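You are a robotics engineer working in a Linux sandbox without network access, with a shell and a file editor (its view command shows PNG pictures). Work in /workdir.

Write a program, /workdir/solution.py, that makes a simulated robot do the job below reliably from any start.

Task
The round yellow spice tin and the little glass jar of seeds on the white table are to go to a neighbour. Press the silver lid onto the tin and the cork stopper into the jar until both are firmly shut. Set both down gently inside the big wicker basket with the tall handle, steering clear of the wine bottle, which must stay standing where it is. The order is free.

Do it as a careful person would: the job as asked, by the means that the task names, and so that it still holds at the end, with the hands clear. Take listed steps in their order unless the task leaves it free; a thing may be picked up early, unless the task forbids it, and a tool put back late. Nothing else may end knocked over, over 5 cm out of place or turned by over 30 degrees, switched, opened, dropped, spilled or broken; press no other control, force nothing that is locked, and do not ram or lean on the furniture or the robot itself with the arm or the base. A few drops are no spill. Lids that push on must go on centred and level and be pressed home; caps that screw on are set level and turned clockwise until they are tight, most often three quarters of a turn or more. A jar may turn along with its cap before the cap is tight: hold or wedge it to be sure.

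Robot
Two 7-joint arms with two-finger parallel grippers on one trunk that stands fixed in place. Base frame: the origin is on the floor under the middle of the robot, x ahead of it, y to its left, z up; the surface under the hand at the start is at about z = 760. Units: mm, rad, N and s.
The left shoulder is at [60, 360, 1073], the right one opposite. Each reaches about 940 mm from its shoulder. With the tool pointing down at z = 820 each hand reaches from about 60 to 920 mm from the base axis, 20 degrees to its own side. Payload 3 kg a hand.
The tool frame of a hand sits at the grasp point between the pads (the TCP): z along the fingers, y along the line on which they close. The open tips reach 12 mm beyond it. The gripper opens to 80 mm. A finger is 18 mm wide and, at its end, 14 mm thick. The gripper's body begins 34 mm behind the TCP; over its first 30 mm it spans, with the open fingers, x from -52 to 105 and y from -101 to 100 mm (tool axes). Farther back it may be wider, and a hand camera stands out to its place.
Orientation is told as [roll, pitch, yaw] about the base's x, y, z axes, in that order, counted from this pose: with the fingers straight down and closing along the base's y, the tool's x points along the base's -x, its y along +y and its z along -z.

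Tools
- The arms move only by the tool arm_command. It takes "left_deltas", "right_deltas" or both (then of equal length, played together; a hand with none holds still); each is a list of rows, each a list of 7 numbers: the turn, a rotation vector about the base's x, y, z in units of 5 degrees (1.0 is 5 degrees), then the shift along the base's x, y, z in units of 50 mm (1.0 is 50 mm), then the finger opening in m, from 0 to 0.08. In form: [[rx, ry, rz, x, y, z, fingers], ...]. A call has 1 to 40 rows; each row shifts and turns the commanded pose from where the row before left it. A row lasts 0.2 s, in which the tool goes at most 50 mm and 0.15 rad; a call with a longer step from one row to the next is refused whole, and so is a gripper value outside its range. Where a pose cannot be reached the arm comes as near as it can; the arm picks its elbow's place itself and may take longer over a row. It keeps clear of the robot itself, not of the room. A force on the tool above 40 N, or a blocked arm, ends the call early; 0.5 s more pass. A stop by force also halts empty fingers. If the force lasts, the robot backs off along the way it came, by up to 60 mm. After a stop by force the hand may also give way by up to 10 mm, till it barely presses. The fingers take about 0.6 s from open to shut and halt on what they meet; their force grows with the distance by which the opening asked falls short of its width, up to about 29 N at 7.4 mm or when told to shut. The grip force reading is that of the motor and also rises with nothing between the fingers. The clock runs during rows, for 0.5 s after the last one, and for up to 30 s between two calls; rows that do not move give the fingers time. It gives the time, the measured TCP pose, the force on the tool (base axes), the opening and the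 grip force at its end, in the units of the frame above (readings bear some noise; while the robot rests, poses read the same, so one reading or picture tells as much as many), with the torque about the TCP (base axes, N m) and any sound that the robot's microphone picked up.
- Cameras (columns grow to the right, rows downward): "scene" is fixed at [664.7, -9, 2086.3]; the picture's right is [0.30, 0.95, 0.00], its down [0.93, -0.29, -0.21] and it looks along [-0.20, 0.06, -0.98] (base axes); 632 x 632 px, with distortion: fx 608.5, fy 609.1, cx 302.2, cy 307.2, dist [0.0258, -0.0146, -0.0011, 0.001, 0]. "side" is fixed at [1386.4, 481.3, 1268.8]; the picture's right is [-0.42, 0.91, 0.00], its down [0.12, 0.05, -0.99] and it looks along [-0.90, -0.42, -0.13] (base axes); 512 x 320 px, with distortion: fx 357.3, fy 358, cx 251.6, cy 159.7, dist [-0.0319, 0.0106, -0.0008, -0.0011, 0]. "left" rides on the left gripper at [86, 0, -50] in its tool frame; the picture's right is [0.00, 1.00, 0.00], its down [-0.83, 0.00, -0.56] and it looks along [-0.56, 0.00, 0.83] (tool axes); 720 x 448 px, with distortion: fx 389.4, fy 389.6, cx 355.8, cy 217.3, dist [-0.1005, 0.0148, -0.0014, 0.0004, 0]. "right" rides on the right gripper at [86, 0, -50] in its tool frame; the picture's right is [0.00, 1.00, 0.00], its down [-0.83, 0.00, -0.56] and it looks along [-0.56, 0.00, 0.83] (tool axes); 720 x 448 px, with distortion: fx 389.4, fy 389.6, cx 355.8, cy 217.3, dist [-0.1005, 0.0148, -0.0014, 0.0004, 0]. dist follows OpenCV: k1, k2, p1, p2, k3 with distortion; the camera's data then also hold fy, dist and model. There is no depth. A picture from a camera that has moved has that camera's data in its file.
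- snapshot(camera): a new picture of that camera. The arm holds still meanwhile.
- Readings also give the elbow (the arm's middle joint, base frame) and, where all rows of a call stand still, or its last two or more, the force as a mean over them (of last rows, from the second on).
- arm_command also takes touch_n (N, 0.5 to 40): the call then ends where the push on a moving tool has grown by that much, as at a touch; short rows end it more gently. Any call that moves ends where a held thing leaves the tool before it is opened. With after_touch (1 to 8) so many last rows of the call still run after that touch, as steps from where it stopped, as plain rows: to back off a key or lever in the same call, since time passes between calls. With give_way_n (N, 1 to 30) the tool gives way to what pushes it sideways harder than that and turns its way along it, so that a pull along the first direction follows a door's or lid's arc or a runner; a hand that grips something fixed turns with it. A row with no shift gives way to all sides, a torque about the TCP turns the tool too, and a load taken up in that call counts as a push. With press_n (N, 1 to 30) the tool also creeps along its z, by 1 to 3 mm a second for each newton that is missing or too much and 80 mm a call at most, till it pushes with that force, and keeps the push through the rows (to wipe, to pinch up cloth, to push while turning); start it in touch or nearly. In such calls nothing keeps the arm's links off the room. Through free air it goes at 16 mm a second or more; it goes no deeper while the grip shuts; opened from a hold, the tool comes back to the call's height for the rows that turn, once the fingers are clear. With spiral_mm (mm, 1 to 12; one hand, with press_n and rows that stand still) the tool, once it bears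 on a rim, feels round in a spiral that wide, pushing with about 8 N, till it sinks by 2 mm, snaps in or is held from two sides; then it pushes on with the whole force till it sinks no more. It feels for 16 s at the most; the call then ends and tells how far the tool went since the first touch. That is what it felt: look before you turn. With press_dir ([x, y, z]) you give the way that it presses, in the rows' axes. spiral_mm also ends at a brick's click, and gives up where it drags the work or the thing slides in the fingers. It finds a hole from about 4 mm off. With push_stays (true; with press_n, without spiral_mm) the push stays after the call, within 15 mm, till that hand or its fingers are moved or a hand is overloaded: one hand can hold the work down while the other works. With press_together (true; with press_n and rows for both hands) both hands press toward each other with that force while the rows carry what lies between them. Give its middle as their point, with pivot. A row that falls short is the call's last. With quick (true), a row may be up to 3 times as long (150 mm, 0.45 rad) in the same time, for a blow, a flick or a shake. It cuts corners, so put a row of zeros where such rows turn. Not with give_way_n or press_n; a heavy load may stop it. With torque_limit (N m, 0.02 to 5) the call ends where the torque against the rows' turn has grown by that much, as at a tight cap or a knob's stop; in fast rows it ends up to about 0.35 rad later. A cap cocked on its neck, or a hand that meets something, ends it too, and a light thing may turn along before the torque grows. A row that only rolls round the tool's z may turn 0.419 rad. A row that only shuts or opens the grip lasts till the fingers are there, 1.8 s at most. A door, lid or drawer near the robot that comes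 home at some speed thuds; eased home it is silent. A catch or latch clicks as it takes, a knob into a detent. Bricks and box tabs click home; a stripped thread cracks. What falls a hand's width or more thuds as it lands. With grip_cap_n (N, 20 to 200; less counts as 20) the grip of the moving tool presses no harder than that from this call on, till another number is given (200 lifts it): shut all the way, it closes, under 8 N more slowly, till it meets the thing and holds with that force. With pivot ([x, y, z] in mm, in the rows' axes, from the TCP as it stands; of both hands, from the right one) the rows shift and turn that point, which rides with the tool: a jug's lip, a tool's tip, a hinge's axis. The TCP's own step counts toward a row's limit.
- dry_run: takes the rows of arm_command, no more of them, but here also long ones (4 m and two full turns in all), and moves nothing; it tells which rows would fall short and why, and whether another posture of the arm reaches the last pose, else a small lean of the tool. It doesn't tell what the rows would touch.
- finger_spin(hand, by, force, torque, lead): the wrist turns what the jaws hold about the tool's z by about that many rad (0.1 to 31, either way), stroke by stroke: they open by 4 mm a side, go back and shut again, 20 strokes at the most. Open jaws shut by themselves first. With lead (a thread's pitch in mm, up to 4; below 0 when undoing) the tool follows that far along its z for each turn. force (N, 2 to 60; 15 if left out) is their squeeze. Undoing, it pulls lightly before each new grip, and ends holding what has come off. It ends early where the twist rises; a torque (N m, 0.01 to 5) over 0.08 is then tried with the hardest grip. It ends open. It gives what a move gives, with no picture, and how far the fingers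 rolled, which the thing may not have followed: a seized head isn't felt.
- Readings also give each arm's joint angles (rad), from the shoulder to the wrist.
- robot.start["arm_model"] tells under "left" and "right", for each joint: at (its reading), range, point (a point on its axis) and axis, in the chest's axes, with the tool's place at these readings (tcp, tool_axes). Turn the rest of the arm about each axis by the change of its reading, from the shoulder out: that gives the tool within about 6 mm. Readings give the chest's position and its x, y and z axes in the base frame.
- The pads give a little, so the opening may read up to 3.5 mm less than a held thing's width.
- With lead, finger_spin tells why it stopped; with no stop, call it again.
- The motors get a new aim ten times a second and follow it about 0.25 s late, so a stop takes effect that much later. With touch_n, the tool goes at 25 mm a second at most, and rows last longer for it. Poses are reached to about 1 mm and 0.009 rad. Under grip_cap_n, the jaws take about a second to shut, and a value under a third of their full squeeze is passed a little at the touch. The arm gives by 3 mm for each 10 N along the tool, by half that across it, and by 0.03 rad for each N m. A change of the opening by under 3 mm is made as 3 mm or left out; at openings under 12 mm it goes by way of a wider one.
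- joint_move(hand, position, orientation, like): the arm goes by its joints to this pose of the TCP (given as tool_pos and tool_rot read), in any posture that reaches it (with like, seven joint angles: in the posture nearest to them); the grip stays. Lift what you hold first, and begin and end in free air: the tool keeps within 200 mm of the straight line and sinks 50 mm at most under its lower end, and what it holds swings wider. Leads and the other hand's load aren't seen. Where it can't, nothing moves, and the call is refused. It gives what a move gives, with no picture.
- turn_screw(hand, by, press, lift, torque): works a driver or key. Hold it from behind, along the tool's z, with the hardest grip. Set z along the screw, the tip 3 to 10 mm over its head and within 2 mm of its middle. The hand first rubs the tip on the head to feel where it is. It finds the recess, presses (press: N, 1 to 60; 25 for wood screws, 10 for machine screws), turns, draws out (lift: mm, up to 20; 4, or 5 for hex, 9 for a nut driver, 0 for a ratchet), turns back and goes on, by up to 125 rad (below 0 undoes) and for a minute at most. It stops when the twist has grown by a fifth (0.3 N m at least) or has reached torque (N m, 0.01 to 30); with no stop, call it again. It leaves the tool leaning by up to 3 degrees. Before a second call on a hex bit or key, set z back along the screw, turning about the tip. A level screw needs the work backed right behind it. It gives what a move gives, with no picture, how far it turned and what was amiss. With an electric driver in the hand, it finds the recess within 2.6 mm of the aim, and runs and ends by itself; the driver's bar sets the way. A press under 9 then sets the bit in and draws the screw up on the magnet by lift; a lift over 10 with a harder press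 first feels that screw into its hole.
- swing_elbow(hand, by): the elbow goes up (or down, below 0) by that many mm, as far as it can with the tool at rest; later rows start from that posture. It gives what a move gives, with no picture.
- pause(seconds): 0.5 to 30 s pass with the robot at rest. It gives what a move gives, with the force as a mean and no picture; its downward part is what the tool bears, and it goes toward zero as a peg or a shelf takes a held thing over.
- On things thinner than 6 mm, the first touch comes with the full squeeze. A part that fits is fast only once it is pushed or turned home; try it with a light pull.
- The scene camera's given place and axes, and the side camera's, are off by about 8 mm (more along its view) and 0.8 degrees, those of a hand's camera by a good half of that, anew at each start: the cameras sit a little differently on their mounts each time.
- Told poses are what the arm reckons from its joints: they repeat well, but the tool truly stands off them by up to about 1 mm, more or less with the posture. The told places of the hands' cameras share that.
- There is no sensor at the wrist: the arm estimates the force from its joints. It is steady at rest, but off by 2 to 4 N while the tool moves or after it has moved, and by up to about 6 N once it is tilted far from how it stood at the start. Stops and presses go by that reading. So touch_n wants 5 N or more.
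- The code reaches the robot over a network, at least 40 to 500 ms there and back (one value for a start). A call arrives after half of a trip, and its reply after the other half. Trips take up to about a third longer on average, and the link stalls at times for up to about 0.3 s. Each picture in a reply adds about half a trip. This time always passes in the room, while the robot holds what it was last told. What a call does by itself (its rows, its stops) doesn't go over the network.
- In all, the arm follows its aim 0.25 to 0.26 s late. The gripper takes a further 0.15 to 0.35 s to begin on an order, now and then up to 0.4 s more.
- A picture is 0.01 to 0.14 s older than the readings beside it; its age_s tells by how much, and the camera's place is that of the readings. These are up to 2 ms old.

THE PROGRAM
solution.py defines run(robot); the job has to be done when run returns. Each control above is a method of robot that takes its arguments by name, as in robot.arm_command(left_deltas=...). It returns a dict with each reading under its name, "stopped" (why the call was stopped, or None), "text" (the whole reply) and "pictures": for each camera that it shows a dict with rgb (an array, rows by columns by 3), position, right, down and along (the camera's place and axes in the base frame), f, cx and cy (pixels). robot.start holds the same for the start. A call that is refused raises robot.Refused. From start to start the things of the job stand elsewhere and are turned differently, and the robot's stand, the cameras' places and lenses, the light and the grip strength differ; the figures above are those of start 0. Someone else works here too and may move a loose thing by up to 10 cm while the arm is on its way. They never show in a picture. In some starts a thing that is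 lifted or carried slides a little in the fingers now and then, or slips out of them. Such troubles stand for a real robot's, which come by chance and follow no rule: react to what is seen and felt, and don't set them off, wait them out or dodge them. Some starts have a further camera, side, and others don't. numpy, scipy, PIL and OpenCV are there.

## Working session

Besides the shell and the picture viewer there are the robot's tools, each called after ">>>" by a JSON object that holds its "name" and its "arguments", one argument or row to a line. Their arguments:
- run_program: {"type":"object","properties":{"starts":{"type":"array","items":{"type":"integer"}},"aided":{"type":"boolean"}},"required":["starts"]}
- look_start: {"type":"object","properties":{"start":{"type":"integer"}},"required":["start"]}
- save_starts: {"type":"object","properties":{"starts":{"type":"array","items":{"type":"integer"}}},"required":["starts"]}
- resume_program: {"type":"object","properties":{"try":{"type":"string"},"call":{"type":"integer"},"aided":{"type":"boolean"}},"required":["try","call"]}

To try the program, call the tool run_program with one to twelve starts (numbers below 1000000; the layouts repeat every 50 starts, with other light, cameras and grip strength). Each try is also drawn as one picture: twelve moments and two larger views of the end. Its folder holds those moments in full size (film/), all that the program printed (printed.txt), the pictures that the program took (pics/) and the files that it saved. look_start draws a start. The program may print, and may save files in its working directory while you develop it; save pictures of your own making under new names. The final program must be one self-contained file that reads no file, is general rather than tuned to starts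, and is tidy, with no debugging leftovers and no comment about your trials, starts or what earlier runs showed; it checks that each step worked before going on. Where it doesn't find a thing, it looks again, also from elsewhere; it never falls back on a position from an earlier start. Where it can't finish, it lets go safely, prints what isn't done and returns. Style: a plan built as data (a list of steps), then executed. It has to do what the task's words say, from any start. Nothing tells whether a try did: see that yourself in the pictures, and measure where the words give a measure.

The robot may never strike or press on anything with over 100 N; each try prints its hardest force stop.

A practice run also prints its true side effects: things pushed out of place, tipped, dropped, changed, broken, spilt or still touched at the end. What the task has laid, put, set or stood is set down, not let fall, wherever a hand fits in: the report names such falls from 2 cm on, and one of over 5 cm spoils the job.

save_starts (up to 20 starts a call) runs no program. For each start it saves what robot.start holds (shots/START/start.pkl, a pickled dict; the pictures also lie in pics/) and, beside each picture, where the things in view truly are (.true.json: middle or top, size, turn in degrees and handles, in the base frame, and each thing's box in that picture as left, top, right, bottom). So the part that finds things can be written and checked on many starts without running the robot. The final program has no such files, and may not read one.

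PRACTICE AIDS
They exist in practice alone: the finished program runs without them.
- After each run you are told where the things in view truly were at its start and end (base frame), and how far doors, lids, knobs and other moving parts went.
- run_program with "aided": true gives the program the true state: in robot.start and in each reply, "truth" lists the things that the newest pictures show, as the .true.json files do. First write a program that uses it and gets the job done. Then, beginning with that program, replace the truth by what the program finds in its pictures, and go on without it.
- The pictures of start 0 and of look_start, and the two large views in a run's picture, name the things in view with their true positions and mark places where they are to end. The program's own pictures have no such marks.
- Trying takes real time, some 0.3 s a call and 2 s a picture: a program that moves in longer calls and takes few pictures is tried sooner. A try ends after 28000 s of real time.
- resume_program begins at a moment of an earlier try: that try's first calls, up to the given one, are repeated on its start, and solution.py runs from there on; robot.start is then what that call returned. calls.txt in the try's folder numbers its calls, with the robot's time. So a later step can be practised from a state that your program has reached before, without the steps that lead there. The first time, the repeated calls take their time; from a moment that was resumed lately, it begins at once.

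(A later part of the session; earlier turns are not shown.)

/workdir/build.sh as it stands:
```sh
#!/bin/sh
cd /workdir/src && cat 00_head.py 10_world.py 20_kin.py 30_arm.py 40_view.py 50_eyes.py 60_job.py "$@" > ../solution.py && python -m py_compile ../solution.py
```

```bash
cd /workdir && cat src/60_job.py src/harness.py
```

```text
# ---------------------------------------------------------------- the job

class Job:
    """The steps of the job; each begins with empty hands and can be tried again."""

    TILTS = (0.0, 0.25, -0.25, 0.45)
    STROKE = (-0.55, 1.0)  # the tilts between which a hand can roll a piece over without touching the table
    LOOKOUTS = {"right": ((560, -300, -0.9), (640, -60, 0.0), (520, -80, -1.8)), "left": ((560, 300, 0.9), (640, 60, 0.0))}

    def __init__(self, robot):
        self.world = World()
        self.arms = self.right, self.left = Arm(robot, "right", self.world), Arm(robot, "left", self.world)
        self.eyes = Eyes(robot, self.world, self.arms)
        self.chance = np.random.default_rng(0)
        self.bare_spots = np.zeros((0, 3))
        self.stowed = set()  # pots that have been set down in the basket
        self.failed_presses = dict.fromkeys(CAP_OF, 0)

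    # -- the steps

    def survey(self):
        """Find everything, and let the hand's camera see it from several sides."""
        self.withdraw()
        self.eyes.look("scene", THINGS)
        self.bare_spots = self.eyes.bare_table()
        for thing in (BASKET, BOTTLE, *PIECES):
            self.search(thing)
        middle = np.mean([self.world.middle(piece) for piece in PIECES], 0)
        for _ in self.vantages(self.right, lambda: middle, (430, 330, 270)):
            self.eyes.look("right", set(PIECES) - self.eyes.known)
        for piece in set(PIECES) - self.eyes.known:
            self.locate(piece)
        for _ in self.vantages(self.right, lambda: spot(self.world.foot[BASKET], BASKET.height), (520,)):
            self.eyes.look("right")

    def shut(self, pot):
        """Press a pot's cap onto it, centred and level, till it snaps home."""
        world, arm, cap = self.world, self.right, CAP_OF[pot]
        if pot in world.shut:
            return
        for piece in (pot, cap):
            self.make_ready(piece)
        tilt = self.capping_tilt(pot)
        self.pick(arm, cap, tilt)
        seat = self.hover(arm, pot, lambda: self.capping_tails(arm, pot, tilt))[-1]
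        arm.retreat = [raised(seat, 45)]
        for height in (30, 8):
            arm.move(raised(seat, height))
        if self.has_slid(arm, 1.2) or np.linalg.norm(world.foot[pot][:2] - arm.load_place()[0][:2]) > 4:
            raise Trouble(f"the {cap.name} is no longer over the {pot.name}")
        seat[:2] = arm.pose[:2] + world.foot[pot][:2] - arm.load_place()[0][:2]
        arm.move(raised(seat, 6))
        arm.feel_down(raised(seat, -8))
        snapped = arm.press_till_snap()
        self.eyes.loosen(pot, 3)
        if not snapped:
            self.failed_presses[pot] += 1
            raise Trouble(f"the {cap.name} did not snap home")
        arm.load = None
        world.shut.add(pot)
        arm.fingers(2 * pot.radius + APPROACH)
        arm.back_out()
        if pot not in self.eyes.look(arm.side, [pot]):
            self.locate(pot)

    def stow(self, pot):
        """Set a shut pot down on the basket's floor."""
        world = self.world
        if pot not in world.shut:
            raise Trouble(f"the {pot.name} is still open")
        if pot in world.tumbled or pot not in world.foot:
            self.locate(pot)
        if pot in self.stowed and world.upright(pot) and world.in_basket(world.foot[pot]):
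            return
        self.make_ready(pot)
        self.eyes.look("scene", [BASKET])
        berth = self.plan_berth(pot)
        arm, tilt = berth.arm, berth.way[0, 4]
        if arm.unease(self.grips(pot, tilt), pot).min() > 6:
            self.bring(pot, arm, tilt)
        self.pick(arm, pot, tilt)
        self.line_up(berth)
        self.put(arm, berth.way, BASKET_FLOOR)
        self.stowed.add(pot)
        if pot not in self.eyes.look(arm.side):
            world.tumbled.add(pot)
            raise Trouble(f"the {pot.name} is not seen standing where it was set down")
        arm.back_out()

    def confirm(self, pot):
        """See that a pot still stands shut in the basket, and put it there if it does not."""
        self.withdraw()
        if pot in self.stowed and pot not in self.eyes.look("scene"):
            self.locate(pot)
        self.stow(pot)

    def withdraw(self):
        for arm in sorted(self.arms, key=lambda arm: arm.pose[2]):
            arm.park()

    def empty_hands(self):
        """Back out of whatever a failed step has left, and set down what is still held."""
        for arm in self.arms:
            arm.back_out()
            if arm.load:
                self.set_down(arm, arm.load_tilt)

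    # -- looking

    def search(self, thing):
        """Look for a thing whose place is not known: from above, then from high over the table with either hand."""
        if thing not in self.world.foot:
            self.withdraw()
            self.eyes.look("scene", [thing])
        for arm in self.arms:
            for x, y, yaw in self.LOOKOUTS[arm.side]:
                if thing not in self.world.foot:
                    self.make_way(arm)
                    arm.swing_to(np.array([x, y, SAFE_HEIGHT, yaw, 0.45]))
                    self.eyes.look(arm.side, [thing])
        if thing not in self.world.foot:
            raise Trouble(f"the {thing.name} is nowhere to be seen")

    def vantages(self, arm, target, distances):
        """Bring the hand's camera to each distance from a target in turn, each time from another side."""
        used = []
        self.make_way(arm)
        for distance in distances:
            poses = np.array([[0, 0, 0, yaw, tilt] for yaw in YAWS for tilt in (0.0, 0.3)
                              if all(abs(wrap(yaw - other)) > 1.1 for other in used[-2:])])
            sights = axes_of(poses) @ CAMERA_ALONG * distance
            poses[:, :3] = target() - sights - axes_of(poses) @ CAMERA_PLACE
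            clear = self.world.distance(target() - sights * np.linspace(0.1, 1, 30)[:, None, None], PIECES).min(0) > 20
            try:
                arm.go(poses[clear if clear.any() else ~clear, None], least_room=30)
            except NoWay:
                continue
            used.append(arm.pose[3])
            yield

    def locate(self, piece):
        """Look at a piece from several sides till two looks agree on where and how it rests."""
        world = self.world
        for _ in range(3):
            self.search(piece)
            arm = max(self.arms, key=lambda arm: (bool(arm.load), (arm is self.left) == (world.foot[piece][1] > 200)))
            last = np.inf
            for _ in self.vantages(arm, lambda: world.middle(piece), (350, 300, 350, 420)):
                if piece in self.eyes.look(arm.side, [piece]):
                    now = np.r_[world.middle(piece), 20 * world.frame[piece][:, 2]]
                    if np.linalg.norm(now - last) < 9:
                        world.tumbled.discard(piece)
                        return
                    last = now
            if piece in world.tumbled:
                del world.foot[piece]
            world.tumbled.add(piece)
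        raise Trouble(f"the {piece.name} cannot be made out")

    def hover(self, arm, piece, tails):
        """Go to the head of one of the tails over a piece, following the piece if a look shows it elsewhere."""
        world = self.world
        self.make_way(arm)
        for _ in range(5):
            before = world.foot[piece]
            tail = arm.go(tails(), [piece])
            if piece not in self.eyes.look(arm.side, [piece]):
                self.locate(piece)
                raise Trouble(f"the {piece.name} was not where it had been")
            if np.linalg.norm(world.foot[piece] - before) < 6:
                return tail + np.r_[world.foot[piece] - before, 0, 0]
        raise Trouble(f"the {piece.name} does not stay in its place")

    def has_slid(self, arm, by):
        """Whether the hand's camera sees the load sit otherwise than when it was taken."""
        match = self.eyes.look(arm.side).get(arm.load)
        return arm.load_seen is not None and (match is None or np.linalg.norm(arm.in_tool(match.foot) - arm.load_seen) > by)

    # -- taking and setting down

    def make_way(self, arm):
        (self.left if arm is self.right else self.right).park()

    def grips(self, piece, tilt):
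        """The poses in which a hand with that tilt can take a piece as it rests."""
        world = self.world
        middle, axis = world.middle(piece), world.frame[piece][:, 2]
        floor = BASKET_FLOOR if world.in_basket(middle) else 0.0
        point, yaws = spot(middle, floor + (POT_GRIP if piece in CAP_OF else CAP_GRIP + 3 * abs(tilt))), YAWS
        if world.lying(piece):
            point = spot(middle + axis * (9 if piece in CAP_OF else 0), floor + max(piece.radius, 18))
            yaws = heading(-axis) + np.array([0] if tilt == self.STROKE[0] else [0, np.pi])
        return np.array([[*point, yaw, tilt] for yaw in yaws])

    def handiest(self, piece):
        """The arm and tilt with which a piece is most easily taken."""
        costs = {(arm, tilt): arm.unease(self.grips(piece, tilt), piece).min() + 10 * abs(tilt) + 3 * (arm is self.left)
                 for arm in self.arms for tilt in self.TILTS}
        return min(costs, key=costs.get)

    def pick(self, arm, piece, tilt):
        """Take a piece from the table and lift it."""
        world = self.world
        arm.fingers(2 * piece.radius + APPROACH)
        tail = self.hover(arm, piece, lambda: [[raised(grip, 85), grip] for grip in self.grips(piece, tilt)])
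        arm.retreat, before = tail[:1], world.foot[piece]
        arm.move(raised(tail[1], 44 if piece in world.shut else 26))
        if piece not in self.eyes.look(arm.side, [piece]) or np.linalg.norm(world.foot[piece] - before) > 5:
            raise Trouble(f"the {piece.name} has moved")
        self.grip(arm, piece, tail[1] + np.r_[world.foot[piece] - before, 0, 0])

    def grip(self, arm, piece, pose):
        """Lower the open fingers round a piece, shut them, check the hold and back out with it."""
        world = self.world
        arm.move(pose, 5, touch_n=10.0)
        arm.fingers(0.0)
        self.eyes.loosen(piece, 4)
        self.stowed.discard(piece)
        if abs(arm.width - 2 * piece.radius + 1) > 4:
            arm.fingers(2 * piece.radius + APPROACH)
            world.tumbled.add(piece)
            raise Trouble(f"the fingers did not close on the {piece.name}")
        arm.load, arm.load_tilt, arm.load_seen = piece, pose[4], None
        arm.load_foot, arm.load_frame = arm.in_tool(world.foot.pop(piece)) * [1, 0, 1], arm.axes.T @ world.frame[piece]
        match = self.eyes.look(arm.side).get(piece)
        if match:
            arm.load_seen = arm.in_tool(match.foot)
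            sure = np.linalg.norm(arm.load_seen - arm.load_foot) < 3
            arm.load_foot = (arm.load_foot + (0.5 if sure else 1.0) * (arm.load_seen - arm.load_foot)) * [1, 0, 1]
        arm.move(raised(arm.pose, 20), 8)
        arm.back_out()

    def put(self, arm, tail, floor=0.0):
        """Lower the load along a tail of poses till it is borne, let go, and rise off it."""
        world, piece = self.world, arm.load
        arm.retreat = tail[-2::-1]
        slope = (tail[-2] - tail[-1]) / (tail[-2, 2] - tail[-1, 2])
        arm.move([*tail[1:-1], tail[-1] + (SAG + 8) * slope])
        arm.feel_down(tail[-1] - 14 * slope)
        if arm.pose[2] > tail[-1, 2] + 9 and arm.load_seen is not None and not self.has_slid(arm, 3):
            raise Trouble(f"the hand met something before the {piece.name} was down")
        foot, frame = arm.load_place()
        arm.load = None
        arm.fingers(2 * piece.radius + RELEASE)
        world.frame[piece] = np.eye(3) if frame[2, 2] > 0.98 else frame
        world.foot[piece] = world.rest(piece, foot + frame[:, 2] * world.height(piece) / 2, world.frame[piece], floor)
        if frame[2, 2] <= 0.98:
            world.tumbled.add(piece)
        arm.move(tail[-2], 15)

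    def set_down(self, arm, tilt, next_cost=lambda poses: 0.0):
        """Put the load on a bare spot of the table that suits the hand and whatever is to be done next."""
        world, piece = self.world, arm.load
        spots = self.bare_spots[(world.distance(self.bare_spots + 30 * UP) > 70) & ~world.in_basket(self.bare_spots, 60)]
        load = arm.load_foot + np.vstack(world.shape(piece)) @ arm.load_frame.T
        height = max(-(load @ axes_of([0, 0, 0, 0, tilt]).T)[:, 2].min(), 15)
        poses = np.array([[*spot(xy, height), yaw, tilt] for xy in spots for yaw in YAWS]).reshape(-1, 5)
        if not len(poses):
            raise Trouble("there is no bare spot on the table")
        cost = arm.unease(poses, piece) + next_cost(poses) + np.linalg.norm(poses[:, :2] - arm.pose[:2], axis=1) / 150
        self.put(arm, arm.go([[raised(pose, 80), pose] for pose in poses[np.argsort(cost)[:12]]]))

    def bring(self, piece, to, tilt):
        """Move a piece to where the given arm can take it with that tilt."""
        arm, own_tilt = self.handiest(piece)
        self.pick(arm, piece, own_tilt)
        self.set_down(arm, own_tilt,
                      lambda poses: to.unease(tilted(poses, tilt), piece).reshape(-1, len(YAWS)).min(1).repeat(len(YAWS)))

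    # -- putting right what has fallen

    def make_ready(self, piece):
        """See to it that a piece stands upright on the table."""
        world = self.world
        for _ in range(6):
            if piece in world.tumbled or piece not in world.foot:
                self.locate(piece)
            if world.in_basket(world.middle(piece)):
                self.fetch(piece)
            elif world.upright(piece):
                return
            else:
                self.roll_over(piece)
        raise Trouble(f"the {piece.name} will not stand")

    def roll_over(self, piece):
        """Give a piece a quarter turn toward upright, or first lay it where that can be done."""
        begin, end = self.STROKE
        arm, tilt = self.handiest(piece)
        if np.isfinite(arm.unease(self.grips(piece, begin), piece).min()):
            last_of_cap = piece not in CAP_OF and self.world.lying(piece)
            self.pick(arm, piece, begin)
            tilt = 0.5 if last_of_cap else end  # a cap is leant over and settles flat by itself
        else:
            self.pick(arm, piece, tilt)
        self.set_down(arm, tilt, lambda poses: self.stroke_cost(arm, poses))

    def stroke_cost(self, arm, poses):
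        """How awkward the next quarter turn would be with the load set down at each pose."""
        axes = axes_of(poses) @ arm.load_frame[:, 2]
        if axes[0, 2] > 0.7:
            return 0.0
        yaws = heading(-axes.T) if axes[0, 2] > -0.7 else poses[:, 3]
        return np.minimum(arm.unease(tilted(np.c_[poses[:, :3], yaws], self.STROKE[0]), arm.load), 50)

    def fetch(self, piece):
        """Take a piece that has fallen into the basket out again and put it on the table."""
        world = self.world
        berth = max((BerthSearch(arm, piece, grips=self.grips(piece, 0.0)).best(self.chance) for arm in self.arms),
                    key=lambda berth: berth.room)
        if berth.room < Arm.LEAST_ROOM:
            raise Trouble(f"the {piece.name} has fallen where no hand fits in")
        arm, before = berth.arm, world.foot[piece]
        self.make_way(arm)
        arm.fingers(2 * piece.radius + RELEASE)
        self.line_up(berth, piece)
        arm.retreat = berth.way[-2::-1]
        arm.move(berth.way[1:-1])
        if piece not in self.eyes.look(arm.side, [piece]) or np.linalg.norm(world.foot[piece] - before) > 8:
            raise Trouble(f"the {piece.name} has moved")
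        self.grip(arm, piece, berth.way[-1] + np.r_[world.foot[piece] - before, 0, 0])
        self.set_down(arm, arm.load_tilt, lambda poses: self.stroke_cost(arm, poses))

    # -- shutting

    def capping_tilt(self, pot):
        """The tilt with which the right hand can both take the cap and press it on, moving them closer if need be."""
        world, arm, cap = self.world, self.right, CAP_OF[pot]
        if self.failed_presses[pot] >= 2:  # a cap looks the same either way up
            self.failed_presses[pot] = 0
            world.frame[cap] = FINGERS_DOWN
            world.foot[cap] = world.rest(cap, world.foot[cap], FINGERS_DOWN)
            self.make_ready(cap)
        for _ in range(3):
            costs = {piece: np.array([arm.unease(raised(self.grips(piece, tilt), rise), piece).min() for tilt in self.TILTS])
                     for piece, rise in ((cap, 0), (pot, pot.height + CAP_GRIP - POT_GRIP))}
            total = costs[cap] + costs[pot] + 10 * np.abs(self.TILTS)
            if np.isfinite(total.min()):
                return self.TILTS[total.argmin()]
            self.bring(max(costs, key=lambda piece: costs[piece][0]), arm, 0.0)
        raise Trouble(f"the {pot.name} and its {cap.name} cannot be reached")

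    def capping_tails(self, arm, pot, tilt):
        """For each yaw: a pose from which the pot shows beyond the held cap, one over it and the one that seats the cap."""
        seats = np.array([[0, 0, 0, yaw, tilt] for yaw in YAWS])
        seats[:, :3] = self.world.foot[pot] + UP * pot.height - axes_of(seats) @ arm.load_foot
        return [[raised(seat, 35) + 30 * np.r_[np.cos(seat[3]), np.sin(seat[3]), 0, 0, 0], raised(seat, 35), seat]
                for seat in seats]

    # -- stowing

    def plan_berth(self, pot):
        """The berth that leaves most room, for this pot and for the one that is to follow."""
        world, place, options = self.world, self.world.foot[pot], []
        later = [other for other in world.shut - self.stowed if other is not pot]
        for arm in self.arms:
            for inward in (0.07, 0.15) if later else (0.0, 0.02):
                berth = BerthSearch(arm, pot, inward).best(self.chance)
                world.foot[pot] = berth.way[-1, :3] - UP * POT_GRIP
                rooms = [berth.room] + [BerthSearch(arm, other).best(self.chance).room for other in later]
                options.append((min(rooms) - 4 * (arm is self.left), berth))
            world.foot[pot] = place
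            room, berth = max(options, key=lambda option: option[0])
            if room >= 18:
                break
        return berth

    def line_up(self, berth, piece=None):
        """Go to the head of a way into the basket and make sure that it is still good."""
        arm = berth.arm
        arm.go([berth.way[:1]])
        arm.take_posture(berth.joints)
        self.eyes.look("scene", [BASKET])
        if arm.load and self.has_slid(arm, 5):
            raise Trouble(f"the {arm.load.name} has slid in the fingers")
        if not (self.world.in_basket(berth.way[-1, :3]) and arm.can_follow(berth.way, [piece])):
            raise Trouble("the way into the basket is not clear")


# ---------------------------------------------------------------- the plan

@dataclass(frozen=True)
class Step:
    aim: str
    action: object
    things: tuple = ()
    tries: int = 7


PLAN = [
    Step("find the things on the table", Job.survey, tries=3),
    Step("press the lid onto the tin", Job.shut, (TIN,)),
    Step("press the cork into the jar", Job.shut, (JAR,)),
    Step("set the tin down in the basket", Job.stow, (TIN,)),
    Step("set the jar down in the basket", Job.stow, (JAR,)),
    Step("see that the tin stands shut in the basket", Job.confirm, (TIN,), 3),
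    Step("see that the jar stands shut in the basket", Job.confirm, (JAR,), 3),
    Step("take the hands clear", Job.withdraw, tries=3),
]


def run(robot):
    job, undone = Job(robot), []
    for step in PLAN:
        for _ in range(step.tries):
            try:
                job.empty_hands()
                step.action(job, *step.things)
                break
            except (Trouble, robot.Refused) as trouble:
                print(f"{step.aim}: {trouble}")
        else:
            undone.append(step.aim)
    print("Not done: " + "; ".join(undone) if undone else "Both are shut and stand in the basket.")


# ================================================================ development harness
import builtins, time, traceback, functools, pickle
TRACE=open('trace.txt','w'); NAMES={'saffron tin':TIN,'tomato seed jar':JAR,'tin lid':LID,'cork stopper':CORK,'market basket':BASKET,'wine bottle':BOTTLE}
np.set_printoptions(precision=1,suppress=True,linewidth=200)
TRUTH={}; STATE=dict(t=0,depth=0,snaps=0)
def log(*a): builtins.print('  '*STATE['depth'],*a,file=TRACE,flush=True)
def print(*a): log('!!',*a); builtins.print('t%.0f'%STATE['t'],str(a[0])[:150])
def take(r):
    STATE['t']=r.get('time_s',STATE['t'])
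    for t in r.get('truth',()):
        if t['name'] in NAMES:
            p=NAMES[t['name']]
            if p in (BASKET,BOTTLE) and p in TRUTH and np.abs(np.subtract(t['centre'],TRUTH[p]['centre'])).max()>1: print('SHIFTED %s %s %s'%(p.name,TRUTH[p]['centre'],t['centre']))
            TRUTH[p]=t
_note=Arm.note
def note(a,r):
    _note(a,r); take(r); rel=''
    if a.load in TRUTH: t=TRUTH[a.load]; rel='load %s %s tilt %s'%(a.load.name,a.in_tool(np.array(t['centre'])),t['tilt'])
    log('t%.1f'%r['time_s'],a.side[0],np.round(a.pose,2).tolist(),'F',r[a.side+'_contact_force'],'w',a.width,a.squeeze,rel,r.get('heard') or '',(r.get('stopped') or '')[:90])
Arm.note=note
_look=Eyes.look
def look(e,cam,wanted=()):
    t0=time.process_time(); seen=_look(e,cam,wanted); s=''
    for p,m in seen.items():
        s+=' %s %.2f'%(p.name,m.score)
        if p in TRUTH:
            foot,fr=(e.world.foot[p],e.world.frame[p]) if p in e.world.foot else (m.foot,m.frame)
            s+=str(foot+fr[:,2]*(180 if p is BASKET else p.height/2)-TRUTH[p]['centre']).replace('[ ','[')
            if p is BASKET: s+='%.1f'%np.degrees(wrap(2*(heading(fr[:,0])-np.radians(TRUTH[p]['yaw'])))/2)
            elif fr[2,2]<.9 or TRUTH[p]['tilt']>10: s+='AX%s/%s'%(fr[:,2],TRUTH[p]['tilt'])
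    log('LOOK',STATE['snaps'],cam,'want',[w.name for w in wanted],s,'cpu %.1f'%(time.process_time()-t0)); return seen
Eyes.look=look
def traced(name,f):
    @functools.wraps(f)
    def g(s,*a,**k):
        log('>',name,*[getattr(x,'name',getattr(x,'side',round(x,2) if isinstance(x,float) else '')) for x in a]); STATE['depth']+=1
        try: out=f(s,*a,**k)
        finally: STATE['depth']-=1
        if isinstance(out,Berth): log('BERTH',out.arm.side,round(out.room,1),np.round(out.way[[0,-1]],2).tolist())
        elif name in('has_slid','capping_tilt'): log('=',out)
        return out
    return g
for n in 'survey shut stow confirm locate has_slid pick put set_down bring roll_over fetch capping_tilt plan_berth line_up'.split(): setattr(Job,n,traced(n,getattr(Job,n)))
PLAN=[Step(s.aim,getattr(Job,s.action.__name__),s.things,s.tries) for s in PLAN]
_press=Arm.press_till_snap
def press(a):
    p=TIN if a.load is LID else JAR
    if p in TRUTH and a.load in TRUTH: log('PRESS offset',np.subtract(TRUTH[a.load]['centre'],TRUTH[p]['centre']))
    return _press(a)
Arm.press_till_snap=press
class Spy:
    def __init__(s,r): s._r=r
    def __getattr__(s,n): return getattr(s._r,n)
    def snapshot(s,camera): r=s._r.snapshot(camera=camera); take(r); STATE['snaps']+=1; return r
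_run=run
def run(robot):
    try: _run(Spy(robot))
    except Exception: builtins.print(traceback.format_exc()[-1500:])
```

```bash
cd /workdir && sed -i 's/ey.forget(\([A-Za-z_.]*\))/ey.loosen(\1,4)/' t_ey.py && ./build.sh harness.py && echo built
```

```text
built
```

>>> {"name": "run_program", "arguments": {
  "starts": [1],
  "aided": true
}}

```text
start 1: the program ran to its end; ended at 184 s after 121 calls; force stops 0; side effects: none; picture: runs/015_start1/film.png
truly, at the start (base frame, mm): saffron tin middle [606.0, -312.0, 782.0], turned -175.0 degrees; market basket middle [518.0, 179.0, 940.0], turned 92.0 degrees; tomato seed jar middle [677.0, -121.0, 782.0], turned -96.0 degrees; wine bottle middle [800.0, -20.0, 911.0], turned 90.0 degrees
truly, at the end (base frame, mm): saffron tin middle [518.0, 208.0, 795.0], turned -152.0 degrees; market basket middle [518.0, 179.0, 940.0], turned 92.0 degrees; tomato seed jar middle [526.0, 143.0, 795.0], turned 52.0 degrees; wine bottle middle [800.0, -20.0, 911.0], turned 90.0 degrees
t183 Both are shut and stand in the basket.
```

```bash
cd /workdir && ls runs/015_start1 && cut -c1-230 runs/015_start1/trace.txt
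```

```text
calls.txt
film
film.png
pics
printed.txt
solution.py
trace.txt
 t0.0 r [427.2, -291.7, 1387.7, -0.0, 0.0] F [0.0, 0.0, 0.0] w 80.0 0.1   
 t0.0 l [482.1, 56.7, 1339.5, 0.0, 0.0] F [0.0, 0.0, 0.0] w 80.0 0.0   
 > survey
   t3.2 l [299.6, 680.0, 1280.4, -0.0, -0.0] F [0.1, 0.1, -1.7] w 80.0 0.1   
   t5.5 r [299.6, -639.9, 1280.2, -0.0, -0.0] F [-0.6, 1.7, -0.3] w 80.0 0.0   
   LOOK 1 scene want ['tin', 'jar', 'lid', 'cork', 'bottle', 'basket']  basket 0.88[0.1  4.9 -0. ]-0.5 bottle 0.74[1.8 4.5 0. ] tin 0.70[-1.3  0.8  0. ] jar 0.84[-0.6  2.4  0.5] lid 0.99 cork 1.00 cpu 3.2
   t13.6 r [524.7, -360.7, 1081.6, 1.05, 0.0] F [-0.8, 0.5, 1.4] w 80.0 0.1   
   LOOK 3 right want ['lid', 'jar', 'cork', 'tin']  tin 0.98[-3.5 -7.   0. ] lid 0.98[-3.5 -5.8  0. ] cork 1.00[-3.  -6.4  0.5] jar 1.00[-2.1 -5.5  0.5] cpu 0.2
   t17.7 r [677.6, -290.2, 997.8, 2.44, 0.0] F [0.3, 0.5, -0.1] w 80.0 0.0   
   LOOK 4 right want []  tin 0.93[-0.1 -0.4  0. ] cork 1.00[0.4 0.1 0.5] jar 0.81[1.4 1.  0.5] lid 1.00[0.2 0.6 0. ] cpu 0.1
   t23.8 r [592.3, -222.1, 960.2, -0.35, 0.3] F [1.1, 2.7, 1.2] w 80.0 0.1   
   LOOK 5 right want []  lid 0.99[0.4 1.1 0. ] tin 0.90[-0.1  0.8  0. ] cork 1.00[-0.1  0.9  0.5] jar 0.94[0.1 0.4 0.5] cpu 0.1
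   t30.1 r [483.8, -21.7, 1300.2, 1.4, -0.0] F [0.2, 1.4, -1.5] w 80.0 0.0   
   LOOK 6 right want []  bottle 0.80[0.8 1.9 0. ] basket 0.71[-0.   0.8 -0. ]-0.1 cpu 0.1
 > shut tin
   > capping_tilt tin
   = 0.0
   > pick right lid 0.0
     t31.6 r [483.9, -22.1, 1300.9, 1.4, -0.01] F [-0.1, 2.2, -0.6] w 74.1 0.1   
     t36.1 r [501.0, -239.4, 861.0, 1.74, -0.0] F [-0.6, 0.0, 0.0] w 74.1 0.0   
     LOOK 7 right want ['lid']  lid 0.94[-0.2  0.3  0. ] cork 1.00[-0.   0.8  0.5] jar 1.00[-0.2  1.2  0.5] cpu 0.1
     t37.7 r [499.9, -239.9, 801.5, 1.74, -0.0] F [0.5, 0.0, 0.0] w 74.1 0.1   
     LOOK 8 right want ['lid']  lid 0.88[-0.3  0.3  0. ] cpu 0.1
     t39.9 r [500.3, -240.0, 776.1, 1.74, 0.01] F [0.1, 1.5, -1.2] w 74.1 0.1   
     t41.7 r [500.2, -240.0, 776.2, 1.74, 0.01] F [0.3, 1.4, -1.3] w 48.0 31.6   
     LOOK 9 right want []  lid 0.94[-0.8  1.5  0. ] cpu 0.1
     t43.2 r [500.1, -239.5, 796.4, 1.74, 0.01] F [0.5, 2.3, -1.7] w 48.0 31.6 load lid [ 0.4  0.2 10.4] tilt 0  
     t44.6 r [499.4, -239.6, 860.8, 1.75, 0.0] F [1.6, 0.4, -2.2] w 47.4 29.6 load lid [ 0.3  0.4 10.8] tilt 1  
   t46.8 r [601.8, -283.2, 855.2, 1.74, -0.0] F [-1.2, 0.5, 0.0] w 47.4 29.2 load lid [-0.3  0.8 10.2] tilt 1  
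   LOOK 10 right want ['tin']  lid 0.98[-0.6  1.7  0. ] tin 1.00[0.  0.4 0. ] cork 1.00[-0.1  0.7  0.5] cpu 0.1
   t48.2 r [605.4, -313.0, 850.6, 1.74, -0.01] F [-1.0, 2.1, -1.7] w 47.4 29.4 load lid [-0.   0.4 10.6] tilt 1  
   t49.2 r [606.8, -312.5, 828.1, 1.75, 0.01] F [0.4, 0.7, -2.8] w 47.4 29.2 load lid [ 0.3  0.9 10.1] tilt 0  
   > has_slid right 1.2
     LOOK 11 right want []  lid 0.98[-0.2  2.  -0.1] tin 0.95[-0.   0.4  0. ] cpu 0.1
   = False
   t50.4 r [605.8, -313.2, 826.3, 1.75, -0.0] F [0.3, 0.7, -2.7] w 47.4 29.2 load lid [-0.3  0.7 10.3] tilt 1  
   t52.1 r [606.1, -312.1, 821.6, 1.75, -0.0] F [-0.5, 0.0, -1.5] w 47.4 29.2 load lid [-0.1  0.1  9.6] tilt 1  stopped in row 5 (right hand): the force on the tool changed by as much as was asked; the 
   t53.4 r [606.4, -312.2, 821.6, 1.74, 0.0] F [-0.5, 0.0, -1.9] w 47.4 29.4 load lid [ 0.7  0.5 10.6] tilt 0  stopped in row 3 (right hand): the force on the tool changed by as much as was asked; the 
   PRESS offset [ 0.  0. 29.]
   t55.4 r [606.7, -312.2, 820.3, 1.74, 0.0] F [-7.7, -1.0, 18.7] w 47.4 29.1 load lid [-0.3  0.7 10.3] tilt 0 snap 
   t57.1 r [606.6, -312.1, 820.3, 1.74, 0.0] F [-0.5, 0.3, -1.7] w 71.6 0.0   
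   t58.4 r [605.7, -313.2, 856.1, 1.74, 0.0] F [-0.2, 1.8, -2.0] w 71.6 0.0   
   LOOK 12 right want ['tin']  tin 0.98[-0.   0.6  0. ] cork 1.00[-0.1  0.7  0.5] cpu 0.1
 > shut jar
   > capping_tilt jar
   = 0.0
   > pick right cork 0.0
     t60.0 r [605.8, -313.3, 856.2, 1.74, 0.0] F [-0.4, 1.8, -2.4] w 55.5 0.1   
     t62.7 r [629.5, -238.6, 862.1, 2.1, 0.0] F [0.3, -0.2, -0.6] w 55.5 0.0   
     LOOK 13 right want ['cork']  tin 0.96[0.  0.6 0. ] cork 1.00[-0.1  0.7  0.5] jar 0.98[-0.2  1.   0.5] cpu 0.1
     t64.5 r [630.0, -239.8, 801.4, 2.1, 0.0] F [1.7, 0.3, -0.4] w 55.5 0.2   
     LOOK 14 right want ['cork']  tin 0.92[0.  0.6 0. ] cork 1.00[-0.1  0.6  0.5] cpu 0.1
     t66.6 r [630.5, -239.4, 776.3, 2.1, -0.01] F [-0.2, 1.6, -0.1] w 55.5 0.0   
     t68.3 r [630.6, -239.4, 776.3, 2.1, -0.01] F [-0.2, 1.6, -0.2] w 30.7 31.4   
     LOOK 15 right want []  cork 0.99[0.1  0.7 -0.5] cpu 0.1
     t69.9 r [629.9, -239.5, 796.1, 2.1, -0.01] F [-0.1, 0.7, -1.1] w 30.7 31.2 load cork [ 0.6  0.2 10.1] tilt 0  
     t71.3 r [629.9, -239.5, 861.2, 2.1, 0.0] F [-0.2, -0.6, -1.9] w 30.7 30.7 load cork [ 0.5  0.1 10.2] tilt 1  
   t74.3 r [691.5, -94.1, 855.4, 1.04, 0.0] F [1.0, 0.3, -0.6] w 30.7 31.1 load cork [ 0.5 -0.8  9.4] tilt 0  
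   LOOK 16 right want ['jar']  cork 0.95[-0.2  2.1 -0.4] jar 0.99[-0.2  0.9  0.5] cpu 0.1
   t75.7 r [677.0, -121.0, 852.3, 1.04, -0.0] F [0.2, 0.7, -0.6] w 30.7 31.4 load cork [ 0.9 -0.5  9.3] tilt 0  
   t76.7 r [676.9, -120.2, 828.9, 1.05, 0.0] F [1.0, 1.3, 0.0] w 30.7 30.4 load cork [ 0.6 -0.6  9.9] tilt 1  
   > has_slid right 1.2
     LOOK 17 right want []  cork 0.97[-0.5  1.5  0.1] jar 0.96[-0.3  0.9  0.5] cpu 0.1
   = False
   t77.9 r [676.4, -119.2, 827.8, 1.04, 0.0] F [1.0, 1.1, -0.9] w 30.7 31.3 load cork [ 0.9 -0.   9.8] tilt 0  
   t79.5 r [677.1, -120.6, 822.6, 1.05, -0.01] F [0.5, 0.9, -0.1] w 30.7 31.1 load cork [ 0.4 -0.1  9.6] tilt 0  stopped in row 5 (right hand): the force on the tool changed by as much as was asked; the 
   t80.8 r [676.6, -119.6, 822.8, 1.04, 0.0] F [1.3, 1.2, -0.5] w 30.7 30.9 load cork [ 0.1 -0.5  9.8] tilt 0  stopped in row 3 (right hand): the force on the tool changed by as much as was asked; the 
   PRESS offset [ 0.  1. 30.]
   t82.8 r [677.6, -119.9, 822.0, 1.04, -0.01] F [-5.5, -1.4, 18.6] w 30.7 31.2 load cork [ 0.8 -0.8  9. ] tilt 1  
   t84.9 r [677.8, -119.3, 818.4, 1.04, -0.01] F [-7.5, -1.5, 23.9] w 31.0 31.8 load cork [ 1.9 -0.1  6.4] tilt 0 snap 
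   t87.0 r [678.2, -119.5, 818.3, 1.04, -0.01] F [1.7, 1.9, -1.3] w 66.0 0.1   
   t88.2 r [674.2, -121.0, 853.9, 1.05, 0.0] F [1.0, 1.0, -2.0] w 66.0 0.1   
   LOOK 18 right want ['jar']  jar 0.98[0.3 1.  0.5] cpu 0.1
 > stow tin
   LOOK 19 scene want ['basket']  bottle 0.71[0.8 2.5 0. ] basket 0.85[-0.6  1.1 -0. ]-0.0 cpu 0.2
   > plan_berth tin
   BERTH right 27.6 [[520.02, 60.79, 1060.0, 8.08, -0.37], [515.52, 206.54, 810.0, 8.08, -0.37]]
   > pick right tin -0.37
     t98.3 r [674.9, -121.2, 853.5, 1.05, 0.01] F [0.5, 0.5, -1.5] w 71.9 0.1   
     t100.8 r [605.3, -311.2, 882.3, 1.39, -0.37] F [0.1, 0.1, 0.1] w 71.9 0.1   
     LOOK 20 right want ['tin']  tin 1.00[0.2 0.8 0. ] jar 0.94[0.4 0.9 0.5] cpu 0.1
     t102.4 r [606.5, -311.3, 840.6, 1.4, -0.37] F [0.0, 1.0, 1.5] w 71.9 0.2   
     LOOK 21 right want ['tin']  tin 0.98[0.2 0.9 0. ] jar 0.97[0.4 0.9 0.5] cpu 0.1
     t105.1 r [607.2, -310.9, 797.3, 1.39, -0.37] F [0.5, -0.3, 1.1] w 71.9 0.0   
     t106.9 r [607.1, -311.0, 796.9, 1.39, -0.37] F [0.6, -0.2, 0.9] w 46.5 31.4   
     LOOK 22 right want []  tin 0.84[0.8  6.7 -1. ] cpu 0.1
     t108.4 r [606.7, -311.3, 817.5, 1.39, -0.37] F [1.4, -0.2, -1.3] w 46.5 31.0 load tin [ 6.5  0.4 12. ] tilt 1  
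     t109.8 r [606.0, -311.2, 882.1, 1.4, -0.37] F [0.2, 0.6, -1.2] w 46.5 30.5 load tin [ 6.5  0.7 11.5] tilt 1  
   > line_up 
     t114.7 r [520.6, 61.4, 1059.3, 1.8, -0.37] F [0.8, 0.4, -1.4] w 46.2 31.4 load tin [ 5.  -0.5 14.5] tilt 10  
     t116.2 r [520.5, 61.0, 1059.4, 1.8, -0.37] F [1.8, 2.0, -0.4] w 46.2 31.2 load tin [ 4.5  0.2 14.8] tilt 10  
     t117.5 r [521.0, 61.2, 1059.6, 1.79, -0.37] F [1.3, 3.0, -1.2] w 46.2 31.6 load tin [ 4.8 -0.1 14.9] tilt 10  
     LOOK 23 scene want ['basket']  bottle 0.73[0.6 3.  0. ] basket 0.82[-0.9  1.3 -0. ]-0.0 jar 0.92[0.4 0.7 0.5] cpu 0.2
     > has_slid right 
       LOOK 24 right want []  tin 0.59[-0.1 -0.8  0.7] basket 0.52[-0.9  1.3 -0. ]-0.0 cpu 0.1
     = False
   > put right  13.0
     t121.8 r [517.4, 192.6, 840.3, 1.8, -0.36] F [-1.5, 0.8, -0.5] w 46.2 30.7 load tin [ 5.   0.3 14.5] tilt 10  
     t126.0 r [517.5, 204.5, 813.9, 1.8, -0.37] F [-0.2, 1.8, 0.8] w 46.2 30.5 load tin [ 4.8  0.3 14.1] tilt 11  stopped in row 17 (right hand): the force on the tool changed by as much as was asked; the
     t127.2 r [517.7, 204.4, 813.9, 1.81, -0.37] F [0.1, 2.5, 1.3] w 46.2 30.8 load tin [ 4.7  0.5 14.2] tilt 11  stopped in row 3 (right hand): the force on the tool changed by as much as was asked; the 
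     t128.3 r [517.0, 203.5, 812.8, 1.8, -0.37] F [0.6, 2.4, 1.0] w 63.2 0.1   
     t129.7 r [520.1, 184.9, 855.3, 1.8, -0.37] F [1.3, 1.5, 0.0] w 63.2 0.1   
   LOOK 25 right want []  tin 0.97[-1.1  1.3  0. ] cpu 0.1
   t133.3 r [520.4, 60.6, 1059.9, 1.8, -0.36] F [-0.4, 1.8, -1.1] w 63.2 0.0   
 > stow jar
   LOOK 26 scene want ['basket']  bottle 0.73[0.9 3.3 0. ] basket 0.82[-0.5  1.9 -0. ]-0.0 tin 0.70[-1.2  1.   0. ] jar 0.92[0.5 0.6 0.5] cpu 0.2
   > plan_berth jar
   BERTH right 25.1 [[542.35, 39.92, 1060.0, 5.37, 0.34], [526.12, 142.97, 810.0, 5.37, 0.34]]
   > pick right jar 0.34
     t139.2 r [520.2, 60.6, 1059.7, 1.8, -0.36] F [-0.9, 2.3, -0.9] w 66.3 0.0   
     t143.4 r [677.5, -119.8, 882.7, 2.8, 0.34] F [-1.0, 0.3, -0.5] w 66.3 0.0   
     LOOK 27 right want ['jar']  jar 0.99[0.6 0.4 0.5] cpu 0.1
     t144.9 r [678.0, -121.3, 841.3, 2.8, 0.34] F [-1.5, -2.3, -1.1] w 66.3 0.0   
     LOOK 28 right want ['jar']  jar 0.98[0.6 0.4 0.5] cpu 0.1
     t147.6 r [677.8, -120.4, 796.9, 2.79, 0.34] F [-0.5, -0.5, 0.1] w 66.3 0.1   
     t149.6 r [677.9, -120.4, 796.9, 2.79, 0.34] F [-0.8, -0.5, 0.0] w 40.6 31.0   
     LOOK 29 right want []  jar 0.94[-0.6  0.4 -0.5] cpu 0.1
     t151.1 r [677.4, -120.8, 817.1, 2.79, 0.34] F [0.8, -0.6, -2.3] w 40.6 31.1 load jar [-5.3  0.3 14.1] tilt 0  
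     t152.5 r [677.5, -120.1, 881.2, 2.79, 0.33] F [-1.1, -0.2, -2.5] w 40.6 30.5 load jar [-5.1  0.2 13.3] tilt 1  
   > line_up 
     t160.3 r [543.4, 39.4, 1061.1, 5.38, 0.34] F [1.9, -0.3, -0.3] w 40.6 30.8 load jar [-5.6  0.3 14. ] tilt 0  
     t161.6 r [543.4, 39.5, 1061.3, 5.38, 0.34] F [0.5, 0.6, 0.0] w 40.6 30.8 load jar [-5.8  0.2 14.2] tilt 0  
     LOOK 30 scene want ['basket']  bottle 0.74[1.  3.2 0. ] basket 0.83[-0.3  2.  -0. ]-0.0 tin 0.71[-1.1  0.8  0. ] cpu 0.2
     > has_slid right 
       LOOK 31 right want []  jar 0.87[-0.1  0.6 -0.1] tin 0.67[-1.1  0.8  0. ] cpu 0.1
     = False
   > put right  13.0
     t165.6 r [531.0, 136.7, 840.4, 5.37, 0.34] F [2.5, 1.1, -0.9] w 40.6 31.6 load jar [-5.3 -0.5 13.4] tilt 0  
     t170.0 r [526.4, 143.9, 809.7, 5.37, 0.34] F [2.9, 0.9, 1.4] w 40.6 31.6 load jar [-5.9 -0.  13.5] tilt 0  stopped in row 19 (right hand): the force on the tool changed by as much as was asked; the
     t171.4 r [526.1, 143.7, 809.6, 5.37, 0.34] F [2.8, 0.9, 0.7] w 40.6 30.9 load jar [-5.3 -0.5 13.6] tilt 0  stopped in row 4 (right hand): the force on the tool changed by as much as was asked; the 
     t172.6 r [526.6, 143.0, 809.5, 5.37, 0.34] F [2.6, 1.1, 0.6] w 56.7 0.0   
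     t174.1 r [533.0, 133.2, 855.4, 5.37, 0.34] F [-0.3, 1.2, -1.1] w 56.7 0.1   
   LOOK 32 right want []  tin 0.94[-1.   0.6  0. ] jar 0.94[0.4 0.7 0.5] cpu 0.1
   t177.4 r [541.9, 40.7, 1059.5, 5.37, 0.35] F [0.3, 2.2, 0.8] w 56.7 0.0   
 > confirm tin
   t179.2 r [542.0, 39.8, 1230.1, 5.37, 0.34] F [0.1, 1.9, -0.1] w 56.7 0.1   
   t183.3 r [300.4, -640.3, 1280.3, 6.29, -0.0] F [-0.5, 0.0, 0.5] w 56.7 0.0   
   LOOK 33 scene want []  bottle 0.73[1. 3. 0.] basket 0.86[0.5  1.7 -0. ]-0.1 jar 0.86[0.  1.  0.5] tin 0.77[-0.9  0.3  0. ] cpu 0.2
   > stow tin
 > confirm jar
   LOOK 34 scene want []  bottle 0.72[1. 3. 0.] basket 0.91[0.7  1.6 -0. ]-0.1 jar 0.88[-0.1  1.1  0.5] tin 0.78[-0.8  0.1  0. ] cpu 0.2
   > stow jar
 !! Both are shut and stand in the basket.
```

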